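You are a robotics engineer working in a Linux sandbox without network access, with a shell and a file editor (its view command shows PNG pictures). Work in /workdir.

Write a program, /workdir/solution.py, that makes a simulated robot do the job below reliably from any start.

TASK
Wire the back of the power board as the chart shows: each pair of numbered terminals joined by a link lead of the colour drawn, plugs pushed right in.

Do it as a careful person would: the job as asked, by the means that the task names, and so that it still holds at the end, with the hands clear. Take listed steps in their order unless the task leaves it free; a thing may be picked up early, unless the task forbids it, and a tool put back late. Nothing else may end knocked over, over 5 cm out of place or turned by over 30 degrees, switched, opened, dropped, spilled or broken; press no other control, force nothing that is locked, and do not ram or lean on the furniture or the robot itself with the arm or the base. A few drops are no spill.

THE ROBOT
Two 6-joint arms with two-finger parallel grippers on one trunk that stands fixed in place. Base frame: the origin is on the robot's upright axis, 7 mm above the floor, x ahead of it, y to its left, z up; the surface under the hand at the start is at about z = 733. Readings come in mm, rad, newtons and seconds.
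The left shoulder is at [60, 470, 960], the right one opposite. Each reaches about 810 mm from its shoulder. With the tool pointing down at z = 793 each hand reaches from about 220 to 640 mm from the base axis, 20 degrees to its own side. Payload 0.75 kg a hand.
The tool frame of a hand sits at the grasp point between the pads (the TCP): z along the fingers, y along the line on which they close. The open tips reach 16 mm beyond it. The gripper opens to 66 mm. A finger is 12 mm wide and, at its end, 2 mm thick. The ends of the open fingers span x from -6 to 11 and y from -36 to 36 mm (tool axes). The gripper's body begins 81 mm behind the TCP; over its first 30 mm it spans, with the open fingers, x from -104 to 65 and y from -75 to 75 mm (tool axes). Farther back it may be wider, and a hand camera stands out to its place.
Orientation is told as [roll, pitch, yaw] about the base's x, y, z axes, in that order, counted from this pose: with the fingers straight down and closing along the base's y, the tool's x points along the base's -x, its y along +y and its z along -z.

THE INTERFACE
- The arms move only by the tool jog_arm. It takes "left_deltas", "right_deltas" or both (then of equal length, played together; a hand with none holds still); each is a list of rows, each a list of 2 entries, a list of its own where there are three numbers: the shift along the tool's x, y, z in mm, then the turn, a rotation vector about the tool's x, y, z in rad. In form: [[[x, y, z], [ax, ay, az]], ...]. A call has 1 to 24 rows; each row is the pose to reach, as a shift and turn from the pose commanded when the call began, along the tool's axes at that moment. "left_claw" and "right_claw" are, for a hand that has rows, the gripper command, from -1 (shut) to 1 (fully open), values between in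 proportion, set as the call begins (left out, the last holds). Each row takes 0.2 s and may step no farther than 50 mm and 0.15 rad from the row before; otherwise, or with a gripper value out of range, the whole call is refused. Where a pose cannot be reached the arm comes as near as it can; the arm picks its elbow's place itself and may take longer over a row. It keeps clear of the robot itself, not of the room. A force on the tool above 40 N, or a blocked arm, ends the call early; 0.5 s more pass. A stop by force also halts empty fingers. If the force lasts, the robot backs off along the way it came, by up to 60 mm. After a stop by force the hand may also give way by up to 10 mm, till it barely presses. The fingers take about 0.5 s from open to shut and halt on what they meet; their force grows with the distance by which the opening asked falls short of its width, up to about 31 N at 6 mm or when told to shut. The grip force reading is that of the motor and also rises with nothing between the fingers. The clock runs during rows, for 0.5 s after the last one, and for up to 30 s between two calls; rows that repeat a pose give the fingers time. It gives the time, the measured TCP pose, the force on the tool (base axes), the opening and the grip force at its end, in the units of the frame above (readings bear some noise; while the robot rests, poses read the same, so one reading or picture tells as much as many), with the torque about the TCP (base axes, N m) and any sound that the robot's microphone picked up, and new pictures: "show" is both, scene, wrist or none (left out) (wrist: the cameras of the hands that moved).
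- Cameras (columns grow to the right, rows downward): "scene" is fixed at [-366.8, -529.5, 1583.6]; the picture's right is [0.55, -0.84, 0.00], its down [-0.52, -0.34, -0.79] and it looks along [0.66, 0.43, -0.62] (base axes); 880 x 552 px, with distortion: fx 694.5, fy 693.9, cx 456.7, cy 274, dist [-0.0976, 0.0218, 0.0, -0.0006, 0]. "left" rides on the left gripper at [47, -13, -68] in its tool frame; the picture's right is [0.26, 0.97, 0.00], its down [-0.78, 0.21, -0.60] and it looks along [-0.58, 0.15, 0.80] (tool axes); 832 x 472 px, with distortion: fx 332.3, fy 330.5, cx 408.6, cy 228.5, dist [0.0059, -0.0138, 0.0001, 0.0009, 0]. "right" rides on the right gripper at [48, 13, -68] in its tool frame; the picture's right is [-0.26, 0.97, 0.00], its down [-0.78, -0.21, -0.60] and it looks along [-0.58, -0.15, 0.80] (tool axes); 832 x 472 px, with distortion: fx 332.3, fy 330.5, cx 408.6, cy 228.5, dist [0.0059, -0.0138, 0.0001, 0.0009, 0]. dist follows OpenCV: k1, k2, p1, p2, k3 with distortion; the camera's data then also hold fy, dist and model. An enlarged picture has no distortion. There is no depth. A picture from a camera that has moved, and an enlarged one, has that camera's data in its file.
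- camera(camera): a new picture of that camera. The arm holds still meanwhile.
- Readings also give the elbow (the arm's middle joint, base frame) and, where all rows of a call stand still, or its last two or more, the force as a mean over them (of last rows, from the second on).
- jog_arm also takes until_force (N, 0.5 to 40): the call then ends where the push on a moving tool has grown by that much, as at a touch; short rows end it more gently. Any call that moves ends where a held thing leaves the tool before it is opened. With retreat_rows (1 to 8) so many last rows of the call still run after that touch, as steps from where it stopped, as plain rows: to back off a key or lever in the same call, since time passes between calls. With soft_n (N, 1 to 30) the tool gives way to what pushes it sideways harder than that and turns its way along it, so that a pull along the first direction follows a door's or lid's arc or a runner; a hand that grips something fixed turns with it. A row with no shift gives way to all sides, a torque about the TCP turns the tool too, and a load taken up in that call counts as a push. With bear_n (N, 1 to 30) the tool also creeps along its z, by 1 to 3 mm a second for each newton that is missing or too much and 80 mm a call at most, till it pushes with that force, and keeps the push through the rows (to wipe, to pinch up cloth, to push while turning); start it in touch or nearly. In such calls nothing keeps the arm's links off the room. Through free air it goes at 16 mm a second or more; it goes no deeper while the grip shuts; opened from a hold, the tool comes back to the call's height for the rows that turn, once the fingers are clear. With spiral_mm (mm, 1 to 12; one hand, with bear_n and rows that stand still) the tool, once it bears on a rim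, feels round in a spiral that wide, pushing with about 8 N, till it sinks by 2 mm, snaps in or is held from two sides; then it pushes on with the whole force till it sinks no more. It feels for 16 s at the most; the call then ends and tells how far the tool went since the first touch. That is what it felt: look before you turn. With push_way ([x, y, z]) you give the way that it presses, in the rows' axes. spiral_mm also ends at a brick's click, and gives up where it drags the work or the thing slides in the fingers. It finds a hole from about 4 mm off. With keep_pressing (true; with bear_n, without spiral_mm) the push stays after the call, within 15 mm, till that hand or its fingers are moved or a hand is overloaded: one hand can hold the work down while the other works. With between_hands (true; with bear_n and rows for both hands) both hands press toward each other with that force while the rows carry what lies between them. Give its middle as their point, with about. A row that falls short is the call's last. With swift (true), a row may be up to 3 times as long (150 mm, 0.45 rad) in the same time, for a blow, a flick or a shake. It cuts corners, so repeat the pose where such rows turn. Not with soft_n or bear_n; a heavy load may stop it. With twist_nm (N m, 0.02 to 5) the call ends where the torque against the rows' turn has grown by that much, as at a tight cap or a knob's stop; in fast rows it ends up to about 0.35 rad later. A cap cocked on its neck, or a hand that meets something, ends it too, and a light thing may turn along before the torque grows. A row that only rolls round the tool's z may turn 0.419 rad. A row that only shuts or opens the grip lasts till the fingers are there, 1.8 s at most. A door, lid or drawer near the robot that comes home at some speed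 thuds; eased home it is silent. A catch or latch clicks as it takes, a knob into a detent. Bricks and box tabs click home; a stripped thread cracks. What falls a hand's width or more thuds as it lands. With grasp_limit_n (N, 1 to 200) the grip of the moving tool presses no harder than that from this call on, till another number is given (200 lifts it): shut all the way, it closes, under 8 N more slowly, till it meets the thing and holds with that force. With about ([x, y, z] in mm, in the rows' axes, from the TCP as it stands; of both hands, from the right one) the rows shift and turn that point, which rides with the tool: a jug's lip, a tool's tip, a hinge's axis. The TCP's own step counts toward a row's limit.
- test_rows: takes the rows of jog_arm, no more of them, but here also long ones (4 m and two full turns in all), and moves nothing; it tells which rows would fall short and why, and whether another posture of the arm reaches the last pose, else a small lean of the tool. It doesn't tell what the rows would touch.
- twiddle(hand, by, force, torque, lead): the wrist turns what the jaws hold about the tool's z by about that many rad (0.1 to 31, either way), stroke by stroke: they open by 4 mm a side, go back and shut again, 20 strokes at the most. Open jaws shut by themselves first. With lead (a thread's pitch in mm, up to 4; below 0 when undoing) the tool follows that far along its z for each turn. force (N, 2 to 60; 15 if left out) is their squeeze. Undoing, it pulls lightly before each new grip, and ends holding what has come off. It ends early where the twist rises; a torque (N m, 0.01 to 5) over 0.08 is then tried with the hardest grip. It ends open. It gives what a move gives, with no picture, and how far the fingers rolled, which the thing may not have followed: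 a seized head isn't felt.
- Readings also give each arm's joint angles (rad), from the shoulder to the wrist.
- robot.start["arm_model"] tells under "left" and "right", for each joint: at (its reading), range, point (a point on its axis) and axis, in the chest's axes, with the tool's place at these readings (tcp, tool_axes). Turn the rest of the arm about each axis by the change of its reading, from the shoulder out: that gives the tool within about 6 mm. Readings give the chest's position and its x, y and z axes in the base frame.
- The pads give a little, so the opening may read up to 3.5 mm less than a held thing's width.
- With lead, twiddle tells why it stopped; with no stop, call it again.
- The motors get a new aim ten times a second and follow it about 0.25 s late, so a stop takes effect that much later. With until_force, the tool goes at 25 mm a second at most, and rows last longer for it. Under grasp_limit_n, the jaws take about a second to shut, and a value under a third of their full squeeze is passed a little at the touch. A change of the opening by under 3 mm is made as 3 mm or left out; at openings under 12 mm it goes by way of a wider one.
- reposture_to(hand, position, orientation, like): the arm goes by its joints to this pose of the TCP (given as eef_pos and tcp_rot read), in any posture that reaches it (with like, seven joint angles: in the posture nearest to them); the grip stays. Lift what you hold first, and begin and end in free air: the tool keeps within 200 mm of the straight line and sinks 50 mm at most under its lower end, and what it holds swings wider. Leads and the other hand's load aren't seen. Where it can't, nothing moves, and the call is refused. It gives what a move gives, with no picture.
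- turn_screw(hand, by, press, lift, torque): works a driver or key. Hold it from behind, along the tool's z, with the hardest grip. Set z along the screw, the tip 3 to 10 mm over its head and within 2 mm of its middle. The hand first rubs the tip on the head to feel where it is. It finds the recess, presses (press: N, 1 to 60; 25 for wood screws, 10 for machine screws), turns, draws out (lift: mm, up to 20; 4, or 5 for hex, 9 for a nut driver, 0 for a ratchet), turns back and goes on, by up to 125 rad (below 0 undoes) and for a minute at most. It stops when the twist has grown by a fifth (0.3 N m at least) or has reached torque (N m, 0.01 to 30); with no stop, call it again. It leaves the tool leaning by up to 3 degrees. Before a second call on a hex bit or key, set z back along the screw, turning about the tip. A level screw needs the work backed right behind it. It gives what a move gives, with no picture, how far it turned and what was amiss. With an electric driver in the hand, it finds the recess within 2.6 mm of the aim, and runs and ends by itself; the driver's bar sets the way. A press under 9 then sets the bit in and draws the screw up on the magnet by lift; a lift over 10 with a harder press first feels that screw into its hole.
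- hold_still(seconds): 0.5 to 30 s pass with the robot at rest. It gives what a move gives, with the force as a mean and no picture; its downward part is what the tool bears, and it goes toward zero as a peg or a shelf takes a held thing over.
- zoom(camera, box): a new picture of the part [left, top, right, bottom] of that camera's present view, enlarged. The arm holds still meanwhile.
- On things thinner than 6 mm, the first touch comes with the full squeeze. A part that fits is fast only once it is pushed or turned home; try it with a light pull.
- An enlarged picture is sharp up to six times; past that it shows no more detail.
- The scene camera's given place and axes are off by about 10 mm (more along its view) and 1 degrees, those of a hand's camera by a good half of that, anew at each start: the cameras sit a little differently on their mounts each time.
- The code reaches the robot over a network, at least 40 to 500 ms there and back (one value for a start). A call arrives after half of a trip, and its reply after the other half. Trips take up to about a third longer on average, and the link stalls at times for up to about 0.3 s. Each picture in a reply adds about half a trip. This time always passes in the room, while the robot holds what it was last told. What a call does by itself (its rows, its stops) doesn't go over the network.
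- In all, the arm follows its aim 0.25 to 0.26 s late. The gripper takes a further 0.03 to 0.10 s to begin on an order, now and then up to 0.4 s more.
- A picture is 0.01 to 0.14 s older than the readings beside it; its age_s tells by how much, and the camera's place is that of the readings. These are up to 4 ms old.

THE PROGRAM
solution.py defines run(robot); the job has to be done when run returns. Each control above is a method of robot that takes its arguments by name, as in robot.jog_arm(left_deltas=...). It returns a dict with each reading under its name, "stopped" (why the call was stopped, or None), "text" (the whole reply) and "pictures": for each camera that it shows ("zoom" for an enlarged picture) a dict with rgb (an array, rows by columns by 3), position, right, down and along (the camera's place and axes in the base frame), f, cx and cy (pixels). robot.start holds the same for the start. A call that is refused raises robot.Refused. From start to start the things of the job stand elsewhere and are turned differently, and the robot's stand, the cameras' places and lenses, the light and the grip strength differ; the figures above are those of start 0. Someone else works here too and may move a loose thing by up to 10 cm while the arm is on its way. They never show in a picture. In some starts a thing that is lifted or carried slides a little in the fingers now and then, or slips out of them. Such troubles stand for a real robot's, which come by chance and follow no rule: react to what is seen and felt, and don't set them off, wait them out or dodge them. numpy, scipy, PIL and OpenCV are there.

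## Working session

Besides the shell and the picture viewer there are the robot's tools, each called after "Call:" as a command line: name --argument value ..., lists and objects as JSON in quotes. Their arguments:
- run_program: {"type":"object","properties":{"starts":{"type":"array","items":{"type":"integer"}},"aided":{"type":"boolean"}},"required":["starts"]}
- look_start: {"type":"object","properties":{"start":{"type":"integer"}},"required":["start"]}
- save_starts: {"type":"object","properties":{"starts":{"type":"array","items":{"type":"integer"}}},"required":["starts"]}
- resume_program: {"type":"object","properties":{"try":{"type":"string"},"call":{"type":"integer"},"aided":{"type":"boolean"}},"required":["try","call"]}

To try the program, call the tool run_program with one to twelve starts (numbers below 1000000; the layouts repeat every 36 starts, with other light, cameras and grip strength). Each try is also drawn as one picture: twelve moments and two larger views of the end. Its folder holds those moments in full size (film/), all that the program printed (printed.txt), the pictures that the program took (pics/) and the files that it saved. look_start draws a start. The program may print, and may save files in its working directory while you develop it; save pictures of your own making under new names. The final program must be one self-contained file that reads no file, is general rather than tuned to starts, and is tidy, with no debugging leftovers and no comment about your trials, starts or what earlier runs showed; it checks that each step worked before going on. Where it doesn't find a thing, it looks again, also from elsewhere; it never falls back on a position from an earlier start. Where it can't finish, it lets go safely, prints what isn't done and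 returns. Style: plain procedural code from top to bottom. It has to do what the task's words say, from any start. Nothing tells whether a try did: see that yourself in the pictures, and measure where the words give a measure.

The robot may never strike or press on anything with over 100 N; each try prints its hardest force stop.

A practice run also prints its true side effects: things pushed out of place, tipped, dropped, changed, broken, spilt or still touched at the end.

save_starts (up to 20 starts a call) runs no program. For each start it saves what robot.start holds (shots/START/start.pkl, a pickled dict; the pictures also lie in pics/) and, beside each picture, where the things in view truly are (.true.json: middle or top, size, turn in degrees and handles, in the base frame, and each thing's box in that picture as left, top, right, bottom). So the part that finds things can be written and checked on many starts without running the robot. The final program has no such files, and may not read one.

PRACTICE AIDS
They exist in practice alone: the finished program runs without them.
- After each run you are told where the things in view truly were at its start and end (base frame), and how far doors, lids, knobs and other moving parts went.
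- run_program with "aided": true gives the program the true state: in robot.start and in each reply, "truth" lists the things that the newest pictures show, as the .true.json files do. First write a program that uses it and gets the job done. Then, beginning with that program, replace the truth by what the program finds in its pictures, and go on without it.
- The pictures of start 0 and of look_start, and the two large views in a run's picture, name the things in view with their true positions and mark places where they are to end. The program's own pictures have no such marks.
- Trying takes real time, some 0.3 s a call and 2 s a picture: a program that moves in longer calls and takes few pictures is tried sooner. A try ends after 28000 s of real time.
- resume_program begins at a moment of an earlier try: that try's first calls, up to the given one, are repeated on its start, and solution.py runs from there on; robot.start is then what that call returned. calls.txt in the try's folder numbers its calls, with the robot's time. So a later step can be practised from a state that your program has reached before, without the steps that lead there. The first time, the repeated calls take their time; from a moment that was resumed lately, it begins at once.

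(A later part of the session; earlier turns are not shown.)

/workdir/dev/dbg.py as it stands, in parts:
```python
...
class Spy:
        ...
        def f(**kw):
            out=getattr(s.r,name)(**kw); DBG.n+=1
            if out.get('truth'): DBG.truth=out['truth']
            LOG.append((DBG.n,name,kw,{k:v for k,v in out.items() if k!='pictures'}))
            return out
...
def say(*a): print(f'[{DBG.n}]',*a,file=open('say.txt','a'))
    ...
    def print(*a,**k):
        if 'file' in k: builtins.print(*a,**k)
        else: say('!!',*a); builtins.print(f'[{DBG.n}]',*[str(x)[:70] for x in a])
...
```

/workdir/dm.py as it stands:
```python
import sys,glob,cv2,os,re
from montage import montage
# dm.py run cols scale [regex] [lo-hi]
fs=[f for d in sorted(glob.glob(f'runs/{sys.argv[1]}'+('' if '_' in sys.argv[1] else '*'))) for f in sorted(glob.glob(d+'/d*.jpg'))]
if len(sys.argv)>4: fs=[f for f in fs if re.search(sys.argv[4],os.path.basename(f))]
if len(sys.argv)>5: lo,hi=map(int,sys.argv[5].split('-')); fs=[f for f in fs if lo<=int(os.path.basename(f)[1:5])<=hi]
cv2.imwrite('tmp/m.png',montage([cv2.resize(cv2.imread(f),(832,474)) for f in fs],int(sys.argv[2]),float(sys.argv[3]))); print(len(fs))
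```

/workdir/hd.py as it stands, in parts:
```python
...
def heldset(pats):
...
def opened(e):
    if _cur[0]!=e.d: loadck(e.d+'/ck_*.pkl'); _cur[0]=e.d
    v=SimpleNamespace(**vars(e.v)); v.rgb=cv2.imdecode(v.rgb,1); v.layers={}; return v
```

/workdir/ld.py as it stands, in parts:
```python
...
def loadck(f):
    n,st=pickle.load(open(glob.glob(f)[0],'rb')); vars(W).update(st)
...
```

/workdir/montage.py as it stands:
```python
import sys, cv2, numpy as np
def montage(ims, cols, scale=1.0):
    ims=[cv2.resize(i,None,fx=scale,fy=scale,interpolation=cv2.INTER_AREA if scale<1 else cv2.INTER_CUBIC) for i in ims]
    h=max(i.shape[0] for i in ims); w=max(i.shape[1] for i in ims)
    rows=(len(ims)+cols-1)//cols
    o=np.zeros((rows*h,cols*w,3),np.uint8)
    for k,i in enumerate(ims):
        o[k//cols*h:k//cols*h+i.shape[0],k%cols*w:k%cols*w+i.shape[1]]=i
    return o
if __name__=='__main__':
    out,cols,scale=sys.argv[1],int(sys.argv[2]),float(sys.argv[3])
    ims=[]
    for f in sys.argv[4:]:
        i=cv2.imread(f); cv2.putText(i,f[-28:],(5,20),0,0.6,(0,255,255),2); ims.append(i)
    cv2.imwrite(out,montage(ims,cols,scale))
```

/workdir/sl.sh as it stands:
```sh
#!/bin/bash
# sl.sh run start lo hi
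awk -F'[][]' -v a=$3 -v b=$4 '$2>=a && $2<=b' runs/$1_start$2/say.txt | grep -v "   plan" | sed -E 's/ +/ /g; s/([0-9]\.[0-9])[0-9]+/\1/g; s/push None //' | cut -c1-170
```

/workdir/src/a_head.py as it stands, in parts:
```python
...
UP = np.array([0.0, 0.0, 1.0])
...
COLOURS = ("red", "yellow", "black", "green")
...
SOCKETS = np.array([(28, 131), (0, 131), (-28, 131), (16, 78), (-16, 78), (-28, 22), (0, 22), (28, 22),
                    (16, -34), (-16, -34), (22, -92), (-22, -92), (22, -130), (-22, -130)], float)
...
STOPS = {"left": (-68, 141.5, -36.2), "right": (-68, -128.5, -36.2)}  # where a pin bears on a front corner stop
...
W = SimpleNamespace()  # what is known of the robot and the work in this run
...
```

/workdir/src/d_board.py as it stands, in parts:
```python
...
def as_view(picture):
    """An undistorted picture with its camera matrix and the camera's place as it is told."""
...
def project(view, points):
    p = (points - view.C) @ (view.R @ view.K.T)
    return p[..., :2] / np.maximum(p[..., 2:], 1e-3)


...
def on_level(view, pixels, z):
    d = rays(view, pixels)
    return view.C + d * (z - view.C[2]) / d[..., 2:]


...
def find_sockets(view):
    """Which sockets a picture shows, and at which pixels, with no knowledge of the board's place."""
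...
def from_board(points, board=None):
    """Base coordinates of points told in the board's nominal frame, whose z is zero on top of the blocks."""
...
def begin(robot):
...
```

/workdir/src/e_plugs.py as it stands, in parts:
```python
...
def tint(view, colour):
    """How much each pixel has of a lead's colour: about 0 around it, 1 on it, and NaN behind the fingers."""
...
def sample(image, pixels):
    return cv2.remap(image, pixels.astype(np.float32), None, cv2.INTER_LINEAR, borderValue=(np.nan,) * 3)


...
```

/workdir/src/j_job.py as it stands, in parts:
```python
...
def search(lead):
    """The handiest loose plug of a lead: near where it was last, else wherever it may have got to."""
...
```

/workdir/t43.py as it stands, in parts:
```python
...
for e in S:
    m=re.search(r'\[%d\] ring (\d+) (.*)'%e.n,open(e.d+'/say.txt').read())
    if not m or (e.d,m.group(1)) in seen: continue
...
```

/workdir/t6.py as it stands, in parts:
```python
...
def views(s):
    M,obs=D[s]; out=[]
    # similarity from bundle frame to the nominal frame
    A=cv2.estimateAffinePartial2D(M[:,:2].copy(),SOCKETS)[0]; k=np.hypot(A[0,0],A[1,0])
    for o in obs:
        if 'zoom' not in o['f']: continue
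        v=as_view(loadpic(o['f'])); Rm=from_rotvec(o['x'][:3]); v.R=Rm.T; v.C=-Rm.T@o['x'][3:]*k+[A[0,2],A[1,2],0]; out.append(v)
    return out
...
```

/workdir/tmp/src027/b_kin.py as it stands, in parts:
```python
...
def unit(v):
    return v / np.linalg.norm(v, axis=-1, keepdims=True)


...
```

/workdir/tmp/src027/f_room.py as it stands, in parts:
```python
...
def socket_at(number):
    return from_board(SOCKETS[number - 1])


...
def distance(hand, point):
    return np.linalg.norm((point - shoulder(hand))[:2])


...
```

```bash
cd /workdir && ./sl.sh 031 10 720 773; ./sl.sh 031 2 885 909; cat hd.py; ls shots | wc -l; python3 - <<'E'
import json,glob,numpy as np
rows=[]
for s in range(36):
    fs=glob.glob(f'shots/{s}/pics/*scene*.true.json') or glob.glob(f'shots/{s}/*scene*.true.json')
    if not fs: continue
    t=json.load(open(fs[0])); t=t if isinstance(t,list) else t.get('things',t)
    if s==0: print([x['name'] for x in t])
    b=[x for x in t if 'board' in x['name']][0]
    c=np.array(b.get('centre',b.get('top'))); y=np.radians(b['yaw']); rows.append((s,c.tolist(),b['yaw']))
print(rows)
E
```

```text
[721] at [-69.5 117.7 -40.8] miss [-0.5 -0.1 -0.4] push [0. 0. 0.] F [-4.5, 2.4, 2.6] w 8.1
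[722] at [-97. 120.1 1.2] miss [ 0.2 -1.5 -0.8] F [5.1, -3.0, -4.0] w 8.1
[723] held angle 66 y 2.0 out 4.3 tip [19.0 0.1 19.3] s31 w 8.1 world y-41 t41 truth[406.0, 195.0, 820.0] y172.0 t47
[723] swivel to 21 ()
[724] at [-92.3 116.3 -22.3 ] miss [-0.9 1.2 0.4 ] F [0.3, 0.6, 2.9] w 8.1
[725] at [-67.0 114.8 -33.7] miss [0.9 0.9 0.3] F [-5.5, 2.2, 2.6] w 8.1
[726] at [-65.8 112.8 -40.7] miss [-0.0 -0.3 1.1 ] F [-5.9, 2.3, 2.6] w 8.1
[728] at [-64.5 122.6 -41.1] miss [-4.1 -8.5 0.8] push [0. 0. 0.] F [6.2, -5.2, -2.6] w 8.9
[730] at [-66.4 120.2 -42.3 ] miss [-1.0 0.4 -1.0] push [0. 0. 0.] F [-4.1, 1.2, 2.9] w 8.1
[731] at [-93.1 124.7 0. ] miss [ 0.9 0.5 -0.6] F [4.9, -2.3, -3.4] w 8.1
[732] held angle 63 y 1.3 out 4.8 tip [17.7 0.4 22.6] s37 w 8.1 world y-42 t38 truth[410.0, 200.0, 819.0] y173.0 t41
[732] swivel to 21 ()
[733] at [-94.3 118.1 -21.2] miss [-0.5 1.1 -0.0] F [1.7, -0.6, 2.1] w 8.1
[734] at [-70.8 116.9 -33.4] miss [-0.5 0.6 -0.8] F [-4.3, 2.3, 2.2] w 8.1
[735] at [-68.4 115.7 -40.0] miss [-0.3 -0.2 0.1] F [-4.6, 1.7, 3.6] w 8.1
[737] at [-67.9 123.7 -41.0] miss [-3.0 -7.7 0.2 ] push [0. 0. 0.] F [2.2, -2.9, -3.7] w 8.9
[739] at [-68.3 120.2 -42.0] miss [ 0.1 -0.4 -0.9] push [0. 0. 0.] F [-4.3, 1.7, 3.3] w 8.1
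[740] at [-95.3 120.0 0.0] miss [ 1.1 -2.3 -0.9] F [4.6, -1.8, -2.9] w 8.1
[741] held angle 58 y 1.0 out 4.7 tip [17.6 0.1 22.2] s39 w 8.1 world y-38 t34 truth[408.0, 194.0, 819.0] y-179.0 t39
[741] swivel to 21 ()
[742] at [-87.3 115.5 -20.7] miss [ 0.7 -0.1 0.7 ] F [2.2, 0.0, 2.0] w 8.1
[743] at [-65.7 115.0 -32.6] miss [-1.2 -0.6 0.3] F [-4.7, 1.1, 2.9] w 8.1
[744] at [-62.7 115.1 -40.2] miss [-0.5 -0.5 0.3] F [-4.6, 0.4, 3.3] w 8.1
[746] at [-65.8 126.9 -41.5 ] miss [-3.9 -4.9 0.1] push [0. 0. 0.] F [0.0, -1.5, -2.3] w 8.9
[748] at [-67.0 123.9 -42.4 ] miss [-1.3 -0.1 -0.7 ] push [0. 0. 0.] F [-4.9, 2.1, 2.0] w 8.1
[749] at [-94.6 123.7 0.1] miss [ 0.7 -0.1 -0.4] F [4.7, -2.9, -3.7] w 8.1
[750] held angle 48 y 0.9 out 4.8 tip [15.9 0.0 24.2] s38 w 8.1 world y-40 t26 truth[408.0, 197.0, 820.0] y-169.0 t30
[751] at [-65.3 -93.6 47.2] miss [-0.0 -0.9 2.5] F [-3.1, 6.0, -0.3] w 8.1
[752] at [ -9.4 -89.3 34.6] miss [ 0.7 3.3 -2.5] F [-2.1, 4.1, 2.1] w 8.1
[753] at [ -9.8 -92.3 8.8] miss [ 0.3 0.4 -0.3] F [-4.5, 6.2, 3.2] w 8.1
[754] held angle 49 y 0.7 out 4.9 tip [15.8 -0.0 24.5] s22 w 8.1 world y79 t1 truth[503.0, -11.0, 828.0] y-106.0 t6
[754] ring 12 [ 0.7 -0.0 0. ]
[755] at [-15.6 -90.9 2.0] miss [-0.1 -1.0 -0.1] F [4.6, -8.8, -4.4] w 8.1
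[756] at [-15.7 -91.8 -2.0] miss [-0.3 -1.9 2.6] push [0. 0. 0.] F [0.6, 0.1, 3.8] w 8.1
[757] at [-16.4 -93.3 0.5] miss [-0.6 -1.5 -1.4 ] push [0. 0. 0.] F [-0.1, 0.0, -4.4] w 8.1
[758] at [-11.0 -92.3 -0.5] miss [-0.0 -0. -1.4] F [-6.1, 7.1, 1.4] w 8.1
[759] at [-11.1 -92.8 -5.1] miss [-0.1 -0.5 0.4 ] push [-0. -0. -1.5] F [0.2, 1.0, 5.6] w 8.1
[760] at [-11.1 -93.1 -6.3] miss [ 0.0 -0.2 1.3] push [-0. -0. -4.] F [-5.0, 5.6, 8.0] w 8.1
[761] at [-11.2 -92.4 -8.4] miss [-0.1 0.4 0.4] push [-0. -0. -8.] F [-1.7, 3.7, 13.1] w 8.1
[762] at [-11.0 -92.3 -8.6] miss [0.0 0.5 2.3 ] push [ -0. -0. -12.] F [-2.5, 2.0, 20.2] w 8.1
[763] at [-11.5 -92.8 -8.8] miss [-0.4 -0.4 -0.1] push [0. 0. 0.] F [0.8, -1.8, 0.2] w 8.1
[765] at [-12.6 -92.3 20.5] miss [-0.9 -0.3 0.9] F [0.2, -0.8, -3.6] w 15.2
[766] at [-11.4 -92.3 21.7] miss [ 0.2 -0.3 2.2] F [-1.1, 2.1, 2.0] w 15.2
[767] at [-12.1 -91.3 19.2] miss [-0.5 0.6 -0.3] F [-4.4, 6.9, 1.6] w 15.2
[768] !! Socket 12: the left hand lost its plug
[773] === FIT black 12 left
[885] at [ -65.2 -114.0 -30.7] miss [-2.4 5.3 -1.1] push [0. 0. 0.] F [4.5, 3.6, -4.0] w 8.8
[887] at [ -66.4 -110.8 -30.4] miss [0.2 0.4 0.4] push [0. 0. 0.] F [-3.5, -2.0, 3.1] w 8.0
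[888] at [ -93.9 -113.2 9.7] miss [ 0.5 1.4 -2.7] F [4.4, 2.8, -4.0] w 8.0
[889] held angle 30 y -0.2 out 19.3 tip [17.1 -0.4 40.5 ] s85 w 8.0 world y-84 t17 truth[390.0, -231.0, 810.0] y-74.0 t17
[890] at [-75.2 125.4 56.6] miss [-2.7 1.3 1.8] F [-3.9, -6.0, 0.0] w 8.0
[891] at [ 2.6 122.9 47.3] miss [ 0.2 -1.7 -0.9] F [0.5, 0.5, 2.5] w 8.0
[892] at [ -0.0 124.9 19.0] miss [-1.9 0.6 -1.2] F [1.0, 0.4, 2.2] w 8.0
[893] held angle 29 y 0.0 out 18.5 tip [17.5 -0.2 39.3] s56 w 8.0 world y-12 t1 truth[523.0, -10.0, 820.0] y-132.0 t0
[893] ring 2 [-0.9 -0.5 0. ]
[894] at [ -2.4 117.9 12.7] miss [-0.3 -1.5 0.1] F [7.6, 9.0, -1.7] w 8.0
[895] at [ -2.0 119.7 6.3] miss [0.3 0.1 0.8 ] push [0. 0. 0.] F [-5.8, -6.8, 2.0] w 8.0
[896] at [ -1.0 120.7 6.4] miss [1.5 0.9 3.4] push [0. 0. 0.] F [-4.3, -4.9, 7.4] w 8.0
[897] at [ -0.6 119.6 8.8] miss [ 0.0 -1.1 -1.6] push [0. 0. 0.] F [-1.5, -1.5, -0.7] w 8.0
[898] at [ 3.1 126.0 8.9] miss [ 0.4 0.7 -0.4] F [-7.8, -7.3, 0.2] w 8.0
[899] at [ 3.4 125.8 2.9 ] miss [ 0.7 0.4 -0.0] push [-0. -0. -1.5] F [-3.2, -3.5, 4.4] w 8.0
[900] at [ 3.6 125.9 2.1] miss [0.1 0.0 1.7] push [-0. -0. -4.] F [-4.8, -5.3, 7.8] w 8.0
[901] at [ 3.6 125.7 -2.1] miss [ 0.2 -0.1 -1.8] push [-0. -0. -8.] F [0.6, 0.2, 13.8] w 8.0
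[902] at [ 3.5 125.8 -2.1] miss [-0.1 0.1 0.0] push [0. 0. 0.] F [3.8, 2.8, 4.3] w 8.0
[904] at [ -0.1 121.3 7.9 ] miss [-3.1 -2.4 -5.4] F [1.9, 2.4, -3.9] w 15.0
[905] at [ 6.1 126.6 18.4] miss [3.9 1.6 5.1] F [-1.0, 0.3, -2.4] w 15.0
[905] !! Socket 2: something is in the right hand's way
[909] === FIT black 2 right
# data set of held views
exec(open('ld.py').read())
def heldset(pats):
    out=[]
    for d in sorted(sum([glob.glob('runs/'+a+'*') for a in pats],[])):
        if not os.path.exists(d+'/views.pkl') or not glob.glob(d+'/ck_*.pkl'): continue
        for x in pickle.load(open(d+'/views.pkl','rb')):
            if x[1]!='held': continue
            v=x[2]; c=x[4]['colour']; p,R=v.tool
            ts=[t for t in x[3] if c+' link plug' in t['name']]; t=min(ts,key=lambda t:np.linalg.norm(t['centre']-p)) if ts else None
            if t is not None and np.linalg.norm(t['centre']-p)>60: t=None
            out.append(SimpleNamespace(d=d,n=x[4]['n'],v=v,c=c,t=t,name=d[5:8]+'_'+d[14:]+':%d'%x[4]['n']))
    return out
_cur=[None]
def opened(e):
    if _cur[0]!=e.d: loadck(e.d+'/ck_*.pkl'); _cur[0]=e.d
    v=SimpleNamespace(**vars(e.v)); v.rgb=cv2.imdecode(v.rgb,1); v.layers={}; return v
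36
['yellow link lead', 'yellow link plug', 'yellow link plug', 'green link lead', 'green link plug', 'green link plug', 'red link lead', 'red link plug', 'red link plug', 'black link lead', 'black link plug', 'black link plug', 'yellow link lead', 'yellow link plug', 'yellow link plug', 'black link lead']Traceback (most recent call last):
  File "<stdin>", line 8, in <module>
IndexError: list index out of range
```

```bash
cd /workdir && cat > t44.py <<'E'
exec(open('ld.py').read())
out=[]
for s in range(36):
    st=pickle.load(open(f'shots/{s}/start.pkl','rb')); begin(SimpleNamespace(start=st))
    best=None
    for k,pic in st['pictures'].items():
        v=as_view(pic); f=find_sockets(v)
        if f is None: continue
        P=on_level(v,f[1],W.top); a=P[:,0]+1j*P[:,1]; m=SOCKETS[f[0]]@[1,1j]; A=np.polyfit(m,a,1)
        if best is None or k!='scene': best=A
    if best is None: continue
    W.board=np.array([best[1].real,best[1].imag,W.top,np.angle(best[0]),0.97])
    out.append((s,W.board[0],W.board[1],np.degrees(W.board[3]),distance('left',socket_at(1)),distance('left',socket_at(4)),distance('left',from_board(STOPS['left'])),distance('right',socket_at(1)),distance('right',socket_at(13)),distance('right',socket_at(8)),distance('left',socket_at(9)),distance('left',socket_at(11)),distance('right',socket_at(7))))
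print(np.array(sorted(out,key=lambda r:r[2])).round().astype(int))
E
OMP_NUM_THREADS=1 python3 t44.py
```

```text
[[   2  498 -133  -10  686  707  605  668  484  586  780  824  568]
 [   7  458 -124   -2  635  665  566  638  471  562  751  801  542]
 [  20  413 -123   -1  603  636  539  608  433  529  727  778  510]
 [  17  475 -122   -7  655  680  578  656  475  576  758  805  557]
 [  21  416 -118  -10  619  644  542  623  420  534  722  769  519]
 [  31  516 -103   -5  668  691  589  697  524  620  767  813  601]
 [  14  476  -98   -2  630  658  557  670  497  593  740  788  574]
 [  29  391  -94    2  561  596  501  616  436  535  690  743  517]
 [  32  481  -90   -7  638  660  558  684  496  601  735  781  584]
 [   6  452  -89   -8  617  641  539  666  470  580  718  764  563]
 [  33  441  -85   -2  596  625  525  657  473  575  709  758  557]
 [  18  476  -69    0  606  634  533  690  516  612  716  765  593]
 [  27  490  -67   -4  622  646  544  704  521  624  723  769  605]
 [  25  472  -60    0  596  624  523  694  518  615  707  755  596]
 [   4  515  -55    5  615  645  546  720  568  651  731  781  629]
 [  15  493  -53    6  596  627  528  706  551  636  715  765  615]
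 [  28  472  -45   13  563  600  507  691  553  627  696  749  604]
 [  34  449  -42   -8  583  604  502  701  495  612  678  723  597]
 [   9  493  -33    4  586  615  515  724  558  650  699  749  629]
 [  22  400  -29    4  515  549  452  673  487  591  640  692  573]
 [  23  490  -28    3  583  611  510  727  557  651  694  742  632]
 [  19  485  -28   -4  593  615  513  731  539  647  689  734  630]
 [  30  498  -24   -7  607  625  523  745  546  659  693  737  642]
 [  11  449  -13    4  540  570  471  713  534  634  656  707  615]
 [   8  432  -12   -1  536  563  462  709  513  624  645  694  607]
 [  13  462   -8    4  546  575  475  725  548  647  660  710  628]
 [  35  498    3  -10  598  612  510  768  556  678  672  713  663]
 [  16  517   18    7  569  596  495  775  613  703  678  727  682]
 [  26  519   20  -12  610  620  520  796  581  704  674  712  690]
 [   1  530   39    5  571  595  493  801  633  727  672  719  707]
 [  24  470   42    2  528  551  449  773  581  690  628  675  672]
 [   0  368   43    2  446  475  376  722  511  631  562  613  617]
 [   3  471   52    1  523  545  443  782  588  698  621  667  681]
 [   5  460   68    1  506  527  425  790  591  704  602  648  688]
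 [  12  386   86    7  424  453  354  764  565  678  540  591  662]
 [  10  524  109    4  536  553  451  856  671  776  622  666  757]]
```

```bash
cd /workdir && ls runs/031_start10/d08[1-6]* | tr '\n' ' '; python3 dm.py 031_start10 3 0.65 'confirm|inspect' 814-856
```

```text
runs/031_start10/d0810_inspect.jpg runs/031_start10/d0811_trouble.jpg runs/031_start10/d0817_confirm_no.jpg runs/031_start10/d0818_confirm.jpg runs/031_start10/d0818_survey.jpg runs/031_start10/d0822_inspect_no.jpg runs/031_start10/d0823_trouble.jpg runs/031_start10/d0829_confirm_no.jpg runs/031_start10/d0830_confirm_no.jpg runs/031_start10/d0831_confirm_no.jpg runs/031_start10/d0832_confirm_no.jpg runs/031_start10/d0833_confirm_no.jpg runs/031_start10/d0834_confirm_no.jpg runs/031_start10/d0835_confirm_no.jpg runs/031_start10/d0835_survey.jpg runs/031_start10/d0838_confirm_no.jpg runs/031_start10/d0839_confirm.jpg runs/031_start10/d0839_survey.jpg runs/031_start10/d0843_inspect_no.jpg runs/031_start10/d0844_trouble.jpg runs/031_start10/d0850_confirm.jpg runs/031_start10/d0850_survey.jpg runs/031_start10/d0854_inspect_no.jpg runs/031_start10/d0855_trouble.jpg runs/031_start10/d0861_confirm.jpg runs/031_start10/d0861_survey.jpg runs/031_start10/d0865_inspect_no.jpg runs/031_start10/d0866_trouble.jpg 15
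```

View /workdir/tmp/m.png

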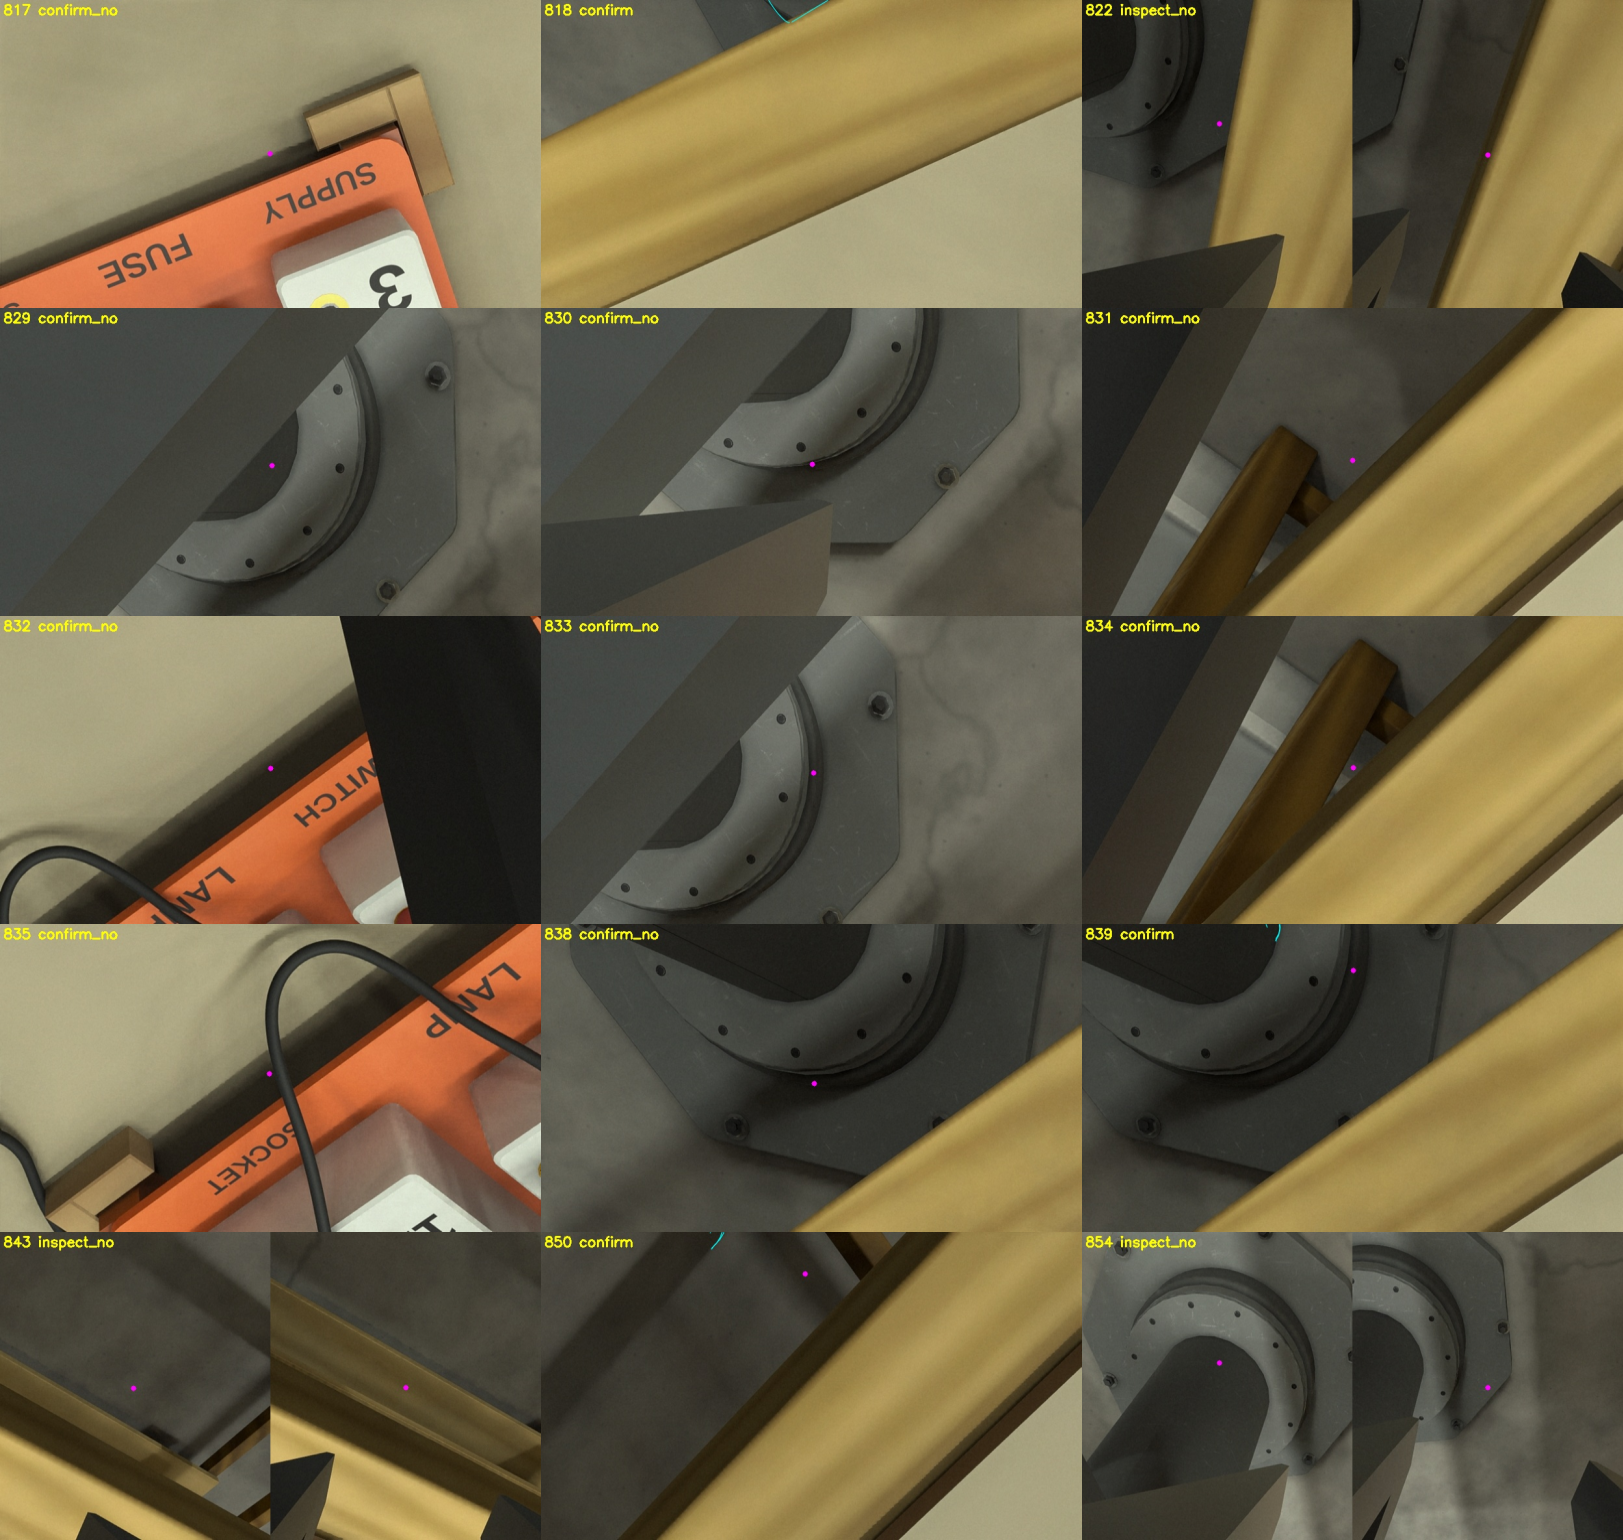

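```bash
cd /workdir && ./sl.sh 031 2 1237 1585 | grep "confirm black\|inspect black" | cut -c1-110 | head -30; python3 dm.py 031_start2 3 0.6 'confirm\.|inspect\.' 1237-1480
```

```text
[1240] confirm black [-66.5 143.0 -26.0] [0.1 0.9 0.0] s33 t95 moved [-3.5 -0.4 7.9] 
[1241] confirm black [-267.2 8.4 -47.4] [-0.3 -0.9 -0. ] s24 t90 moved [ -0.5 1.3 -11.9 ] 
[1252] confirm black [-107.3 -112.4 11.3] [-0.1 -0.9 -0.0] s41 t87 moved [-48.8 26.1 53.8] 
[1253] confirm black [-258.1 295.7 -37.1] [0.0 0.9 0.3] s24 t111 moved [12.9 71.1 8.7] 
[1441] confirm black [-241.8 -144.6 -47.5] [-0.7 -0.6 -0.0] s22 t89 moved [-24.2 -17.9 -12. ] 
[1443] confirm black [ -64.5 -127.9 -30.4 ] [-0.1 -0.9 -0.0] s38 t88 moved [-1.3 -1.0 3.9] 
[1455] confirm black [-65.2 138.8 -29.8 ] [0.1 0.9 0.0] s31 t93 moved [-14.8 -10.8 15.6] 
[1465] confirm black [ 69.7 223.6 -34.7] [ 0.7 0.6 -0.2] s38 t78 moved [ 2.8 0.6 -0.1] 
[1466] confirm black [ -65.0 -127.7 -29.7] [-0.1 -0.9 -0.0] s45 t89 moved [-1.7 -0.5 4.5] 
[1469] confirm black [-251.9 -253.5 -47.1] [-0.7 -0.5 -0.3] s24 t71 moved [-21.6 -15.0 -11.6] 
[1471] confirm black [-252.2 -254.2 -46.4] [-0.7 -0.4 -0.4 ] s25 t66 moved [ 6.6 8.7 -10.9] 
[1474] confirm black [-284.2 -184.1 -16.1] [ 0.0 -0.0 0.9] s31 t173 moved [-0.7 4.6 17.1] 
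[1485] confirm black [-108.1 -152.3 13.1] [-0.1 -0.9 -0.0] s28 t87 moved [-59.7 -24.3 55.5] 
[1487] confirm black [-224.6 -310.0 -46.8] [-0.1 -0.9 0.0] s26 t91 moved [-45.4 1.0 -0.1] 
[1498] confirm black [-102.7 -155.2 9.5] [-0.1 -0.9 -0.0] s30 t85 moved [-55.2 -30.5 52.1] 
[1499] confirm black [-224.3 -424.1 -17.4] [0.1 0.3 0.9] s22 t157 moved [-11.7 -4.8 27.0] 
[1503] inspect black [ -64.8 -128.4 -30. ] [-0.1 -0.9 -0.2] s34 t73 moved [ 39.0 18.1 -36.7] 
[1510] confirm black [-245.0 -174.9 -47.5] [-0.7 -0.6 -0. ] s27 t90 moved [-28. -17.8 -12.0] 
[1512] confirm black [ -47.9 -121.0 -67.1] [-0.1 -0.9 -0.1] s35 t79 moved [ 15.0 1.5 -30.1] 
[1523] confirm black [ -71.0 -129.0 -23.7] [ 0.1 -0.9 -0.3] s28 t70 moved [-19.2 -4.8 21.2] 
[1524] confirm black [-65.2 134.5 -29.2] [0.1 0.9 0.0] s27 t94 moved [-17.0 -17.3 16.1] 
[1544] confirm black [ -65.5 -128.0 -29.2] [-0.1 -0.9 -0. ] s44 t90 moved [-2.0 0.0 5. ] 
[1545] confirm black [ 69.6 222.4 -34.9] [ 0.7 0.6 -0.2] s37 t78 moved [ 3.0 1.0 -0.3] 
[1554] confirm black [-251.4 -255.3 -47.3] [-0.7 -0.5 -0.3] s25 t70 moved [-21.3 -14.6 -11.8] 
[1556] confirm black [-255.7 -260.2 -47.3] [-0.7 -0.6 -0.0] s26 t87 moved [ 7.1 9.4 -11.8] 
[1557] confirm black [-251.4 -255.1 -47.9 ] [-0.8 -0.5 -0.2] s27 t74 moved [ 13.2 -16.3 -12.3] 
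[1559] confirm black [-251.3 -255.3 -46.9] [-0.7 -0.5 -0.3] s24 t71 moved [ -2.3 -36.3 -11.4] 
[1560] confirm black [-281.5 -199.5 -28.7] [ 0.0 -0.8 0.5] s26 t125 moved [ 3. -24.1 5.4] 
[1571] confirm black [-102.5 -148.7 7.4] [ 0.4 -0.7 -0.5] s29 t57 moved [-53.9 -21.7 50.2] 
22
```

View /workdir/tmp/m.png

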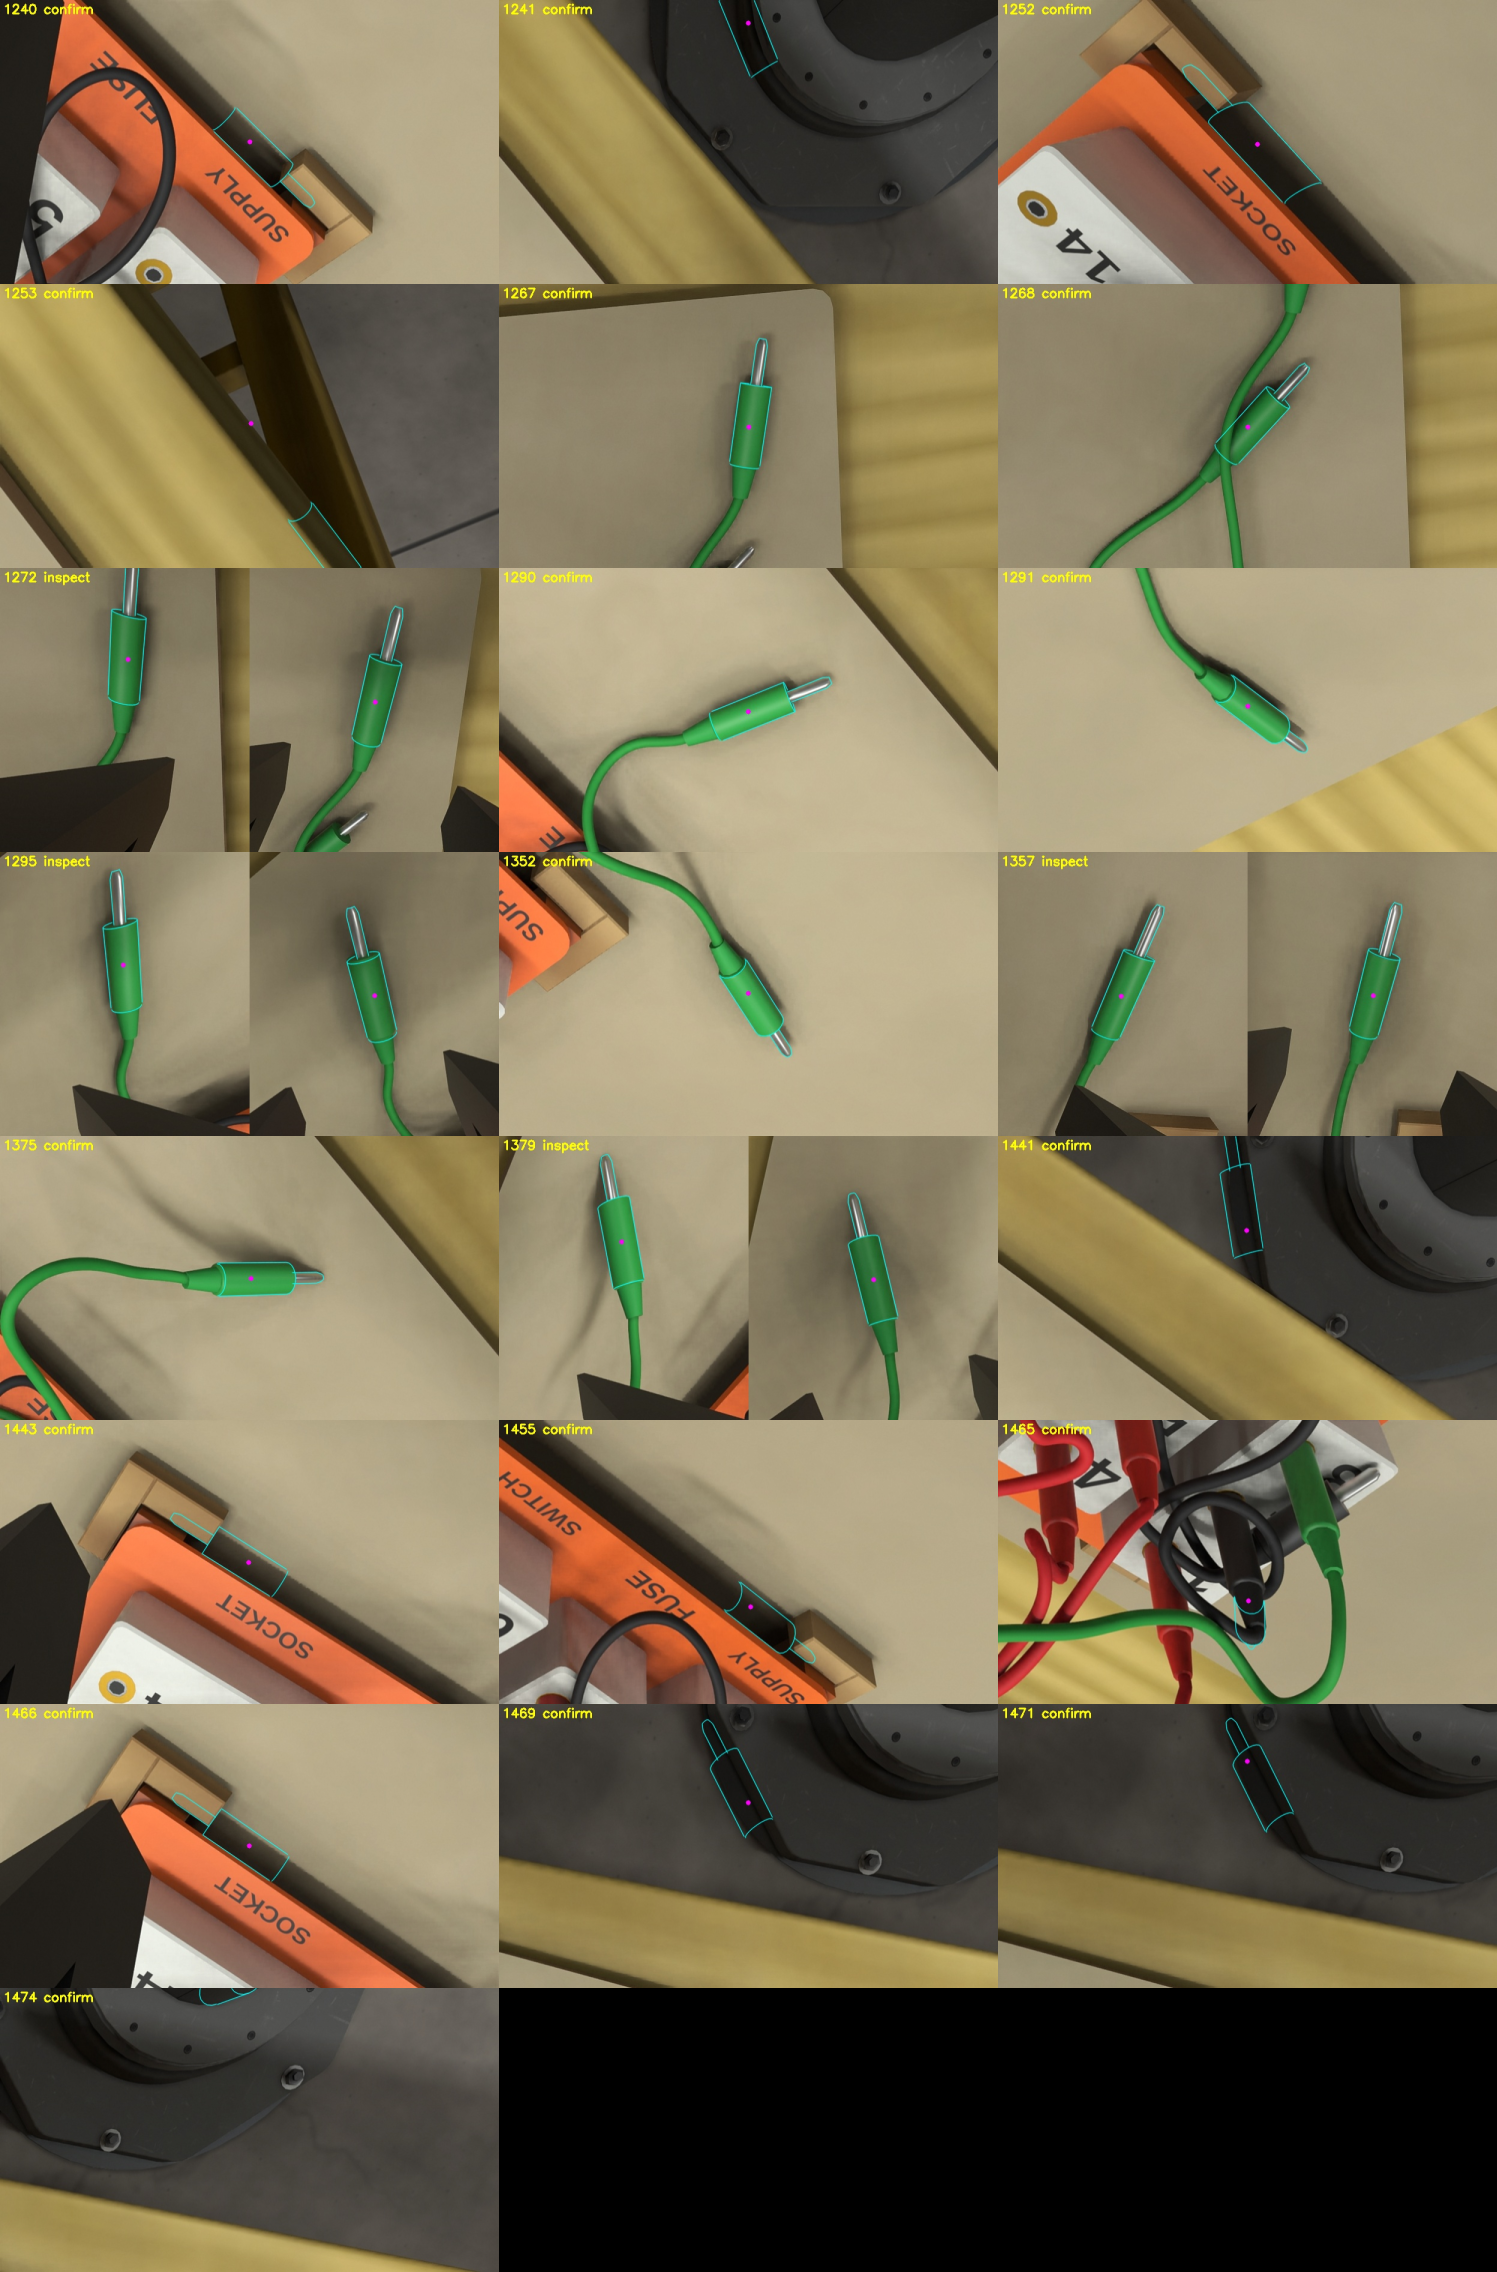

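```bash
cd /workdir && cat > t45.py <<'E'
exec(open('hd.py').read())
import re
def gleam(view,plug):
    across=unit(np.cross(plug.axis,plug.base-view.C))
    out,aside=np.mgrid[3:12:1.0,-1.2:1.3:0.3][...,None]
    light=np.log(sample(view.rgb.astype(np.float32),project(view,plug.base+out*plug.axis+aside*across))+12)
    return np.median(np.ptp(light.min(2),axis=1)),np.median(np.ptp(light,axis=2).min(1)),np.median(light.min(2).max(1))
for d in sorted(glob.glob('runs/031_*')):
    loadck(d+'/ck_*.pkl'); txt=open(d+'/say.txt').read(); rows=[]
    for x in pickle.load(open(d+'/views.pkl','rb')):
        if x[1]!='confirm': continue
        m=re.search(r'\[%d\] confirm (\w+) \[(.*?)\] \[(.*?)\] s(\d+)(.*)'%x[4]['n'],txt)
        if not m: continue
        v=x[2]; v.rgb=cv2.imdecode(v.rgb,1)
        pl=SimpleNamespace(base=from_board(np.array(m[2].split(),float)),axis=unit(np.array(m[3].split(),float)))
        rows.append((int(m[4]),m[1][0],x[4]['n'],*gleam(v,pl)))
    print(d,' | '.join('s%d %s%d %.1f %.2f %.1f'%r for r in sorted(rows)))
E
OMP_NUM_THREADS=1 python3 t45.py
cat > t46.py <<'E'
exec(open('hd.py').read())
import re
def cord_across(view,ring):
    turn,off,along=np.mgrid[0:2*np.pi:np.pi/16,0:6.5:0.75,-8:8.1:1.0]
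    points=(off+1j*along)*np.exp(1j*turn)
    pixels=project(view,ring+np.stack([points.real,points.imag,2+0*off],-1)).reshape(-1,17,2)
    sc=np.array([np.nan_to_num(sample(tint(view,c),pixels)).min(1) for c in COLOURS])
    c,k=np.unravel_index(sc.argmax(),sc.shape)
    return sc.max(),COLOURS[c],off.reshape(-1,17)[k,0],pixels[k]
S=heldset(sys.argv[1].split(',')); ims=[]; seen=set(); res=[]
for e in S:
    m=re.search(r'\[%d\] ring (\d+) (.*)'%e.n,open(e.d+'/say.txt').read())
    if not m or (e.d,m.group(1)) in seen: continue
    seen.add((e.d,m.group(1))); v=opened(e); n=int(m.group(1)); ring=socket_at(n)+(0 if m[2]=='None' else np.array(m[2].strip('[]').split(),float))
    s,c,off,px=cord_across(v,ring); im=v.rgb.copy()
    for u in px: cv2.circle(im,tuple(u.astype(int)),2,(0,255,255),-1)
    im=cv2.getRectSubPix(im,(400,400),tuple(map(float,project(v,ring+6*UP)))); cv2.putText(im,e.name[1:]+' %d %s %.2f'%(n,c[0],s),(3,20),0,.7,(0,0,255),2); res.append((s,im[...,::-1]))
res.sort(key=lambda r:-r[0]); print(np.array([r[0] for r in res[:30]]))
cv2.imwrite('tmp/m.png',montage([r[1] for r in res[:15]],5,.75))
E
ls runs | tail -30 | tr '\n' ' '; OMP_NUM_THREADS=1 python3 t46.py 025,026,027,031
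```

```text
runs/031_start10 s22 b787 0.1 0.52 4.6 | s22 b1195 0.1 0.51 4.6 | s23 b1204 nan nan nan | s24 b850 nan nan nan | s24 b1216 0.5 0.45 4.1 | s25 b818 nan nan nan | s25 b861 2.0 0.47 4.7 | s28 b839 nan nan nan | s30 b800 0.1 0.46 4.7 | s34 b1223 0.3 0.03 4.2 | s41 y319 0.9 0.00 5.6 | s42 y61 1.0 0.03 5.5 | s45 y59 1.2 0.03 5.6 | s46 y60 1.3 0.02 5.6 | s48 b876 0.9 0.02 5.6 | s51 b1299 1.1 0.03 5.5 | s51 y184 0.9 0.03 5.5 | s52 b1350 1.1 0.02 5.5 | s52 y183 1.4 0.01 5.6 | s53 b939 0.0 0.21 4.1 | s53 y201 1.0 0.01 5.6 | s54 g999 0.8 0.03 5.5 | s56 r65 0.9 0.01 5.6 | s57 b875 0.6 0.04 5.4 | s57 b1318 1.1 0.03 5.5 | s57 r41 0.9 0.01 5.6 | s58 b1254 1.0 0.03 5.5 | s60 g55 1.4 0.03 5.5 | s60 r484 0.8 0.02 5.5 | s60 y320 1.0 0.03 5.5 | s62 r52 1.0 0.03 5.5 | s62 r483 0.9 0.03 5.5 | s63 r42 0.8 0.05 5.4 | s64 b695 1.0 0.04 5.4 | s65 b44 0.8 0.04 5.5 | s65 g1075 1.0 0.02 5.5 | s66 b776 0.1 0.50 4.7 | s67 b631 0.8 0.01 5.6 | s67 y410 0.7 0.06 5.4 | s68 b53 0.8 0.01 5.5 | s68 y202 0.8 0.05 5.5 | s69 b632 0.7 0.05 5.4 | s74 r64 1.0 0.05 5.4 | s74 r126 0.6 0.07 5.2 | s79 r51 1.0 0.05 5.4 | s81 g998 0.8 0.05 5.3 | s82 y261 0.9 0.03 5.5 | s84 y43 0.8 0.06 5.4 | s85 g1127 0.6 0.07 5.1 | s87 r571 0.3 0.26 4.4 | s89 r511 0.8 0.02 5.5 | s92 g1055 0.8 0.05 5.4 | s92 y348 0.5 0.07 5.1 | s93 g56 1.0 0.04 5.5 | s94 r510 0.9 0.05 5.5 | s105 y349 0.3 0.09 4.9
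runs/031_start2 s22 b1153 1.6 0.47 4.7 | s22 b1441 nan nan nan | s22 b1499 0.6 0.09 4.2 | s24 b1241 nan nan nan | s24 b1253 nan nan nan | s24 b1469 0.4 0.06 3.5 | s24 b1559 0.4 0.06 3.4 | s25 b1471 0.4 0.06 3.4 | s25 b1554 0.4 0.06 3.4 | s26 b918 0.9 0.21 4.5 | s26 b1487 nan nan nan | s26 b1556 nan nan nan | s26 b1560 nan nan nan | s27 b1510 nan nan nan | s27 b1524 0.4 0.53 3.5 | s27 b1557 0.4 0.06 3.4 | s28 b958 0.4 0.43 4.5 | s28 b1485 0.1 0.51 4.6 | s28 b1523 0.1 0.49 4.6 | s29 b1571 0.0 0.51 4.6 | s30 b1498 0.1 0.51 4.6 | s31 b1455 0.3 0.52 4.7 | s31 b1474 nan nan nan | s33 b1004 0.5 0.52 4.6 | s33 b1240 0.1 0.50 4.6 | s35 b1512 0.0 0.46 4.5 | s37 b1545 0.1 0.00 4.1 | s38 b1443 0.1 0.46 4.7 | s38 b1465 0.1 0.00 4.1 | s41 b1252 0.0 0.51 4.5 | s44 b1544 0.0 0.48 4.6 | s45 b1466 0.1 0.47 4.7 | s47 y387 1.1 0.02 5.4 | s50 b865 0.9 0.00 5.6 | s50 y264 0.9 0.00 5.6 | s54 b45 1.0 0.00 5.6 | s56 y386 1.0 0.02 5.3 | s57 b841 0.9 0.02 5.4 | s58 g1290 0.9 0.01 5.6 | s58 r602 0.9 0.00 5.6 | s58 r669 1.0 0.01 5.5 | s59 g1268 1.2 0.01 5.4 | s59 r160 1.0 0.00 5.6 | s60 b55 0.9 0.02 5.4 | s61 b726 1.2 0.02 5.5 | s61 b727 1.2 0.02 5.5 | s62 g1267 1.1 0.01 5.5 | s62 y265 1.0 0.01 5.6 | s63 g58 1.1 0.02 5.3 | s64 b1152 0.8 0.01 5.4 | s67 b56 0.8 0.02 5.4 | s68 b44 1.2 0.01 5.6 | s68 b728 1.0 0.00 5.6 | s68 b842 0.9 0.02 5.5 | s68 b957 0.7 0.02 5.3 | s68 y414 1.3 0.01 5.5 | s69 r42 1.2 0.00 5.6 | s70 y413 0.2 0.03 4.9 | s73 r65 1.2 0.00 5.6 | s74 g57 1.0 0.01 5.5 | s75 b784 0.5 0.02 5.1 | s75 b1003 0.8 0.02 5.3 | s76 r41 1.0 0.00 5.6 | s76 r64 1.0 0.00 5.6 | s78 y324 0.4 0.04 4.9 | s81 y43 0.7 0.02 5.4 | s82 r574 1.1 0.01 5.4 | s85 r52 1.1 0.02 5.5 | s85 r603 0.9 0.01 5.5 | s86 g1375 0.2 0.08 4.8 | s87 b866 1.0 0.01 5.5 | s87 r124 0.9 0.03 5.3 | s88 y491 0.3 0.04 4.9 | s92 y472 0.9 0.01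 5.4 | s93 r51 0.9 0.03 5.5 | s93 r575 0.8 0.02 5.3 | s95 b912 0.9 0.01 5.5 | s96 y54 1.3 0.01 5.5 | s97 y53 1.2 0.01 5.5 | s98 r218 1.2 0.01 5.5 | s101 g1352 0.8 0.01 5.6 | s112 r191 0.6 0.03 5.2 | s117 g1291 0.7 0.03 5.3
020_start1 021_start1 022_start0 022_start10 022_start17 022_start2 022_start23 022_start5 023_start12 023_start20 023_start29 023_start3 023_start33 023_start7 024_start3 025_start3 026_start3 027_start0 027_start10 027_start17 027_start2 027_start23 027_start3 028_start0 028_start10 028_start2 029_start0 030_start0 031_start10 031_start2 Traceback (most recent call last):
  File "/workdir/t46.py", line 12, in <module>
    m=re.search(r'\[%d\] ring (\d+) (.*)'%e.n,open(e.d+'/say.txt').read())
                                              ~~~~^^^^^^^^^^^^^^^^
FileNotFoundError: [Errno 2] No such file or directory: 'runs/025_start3/say.txt'
```

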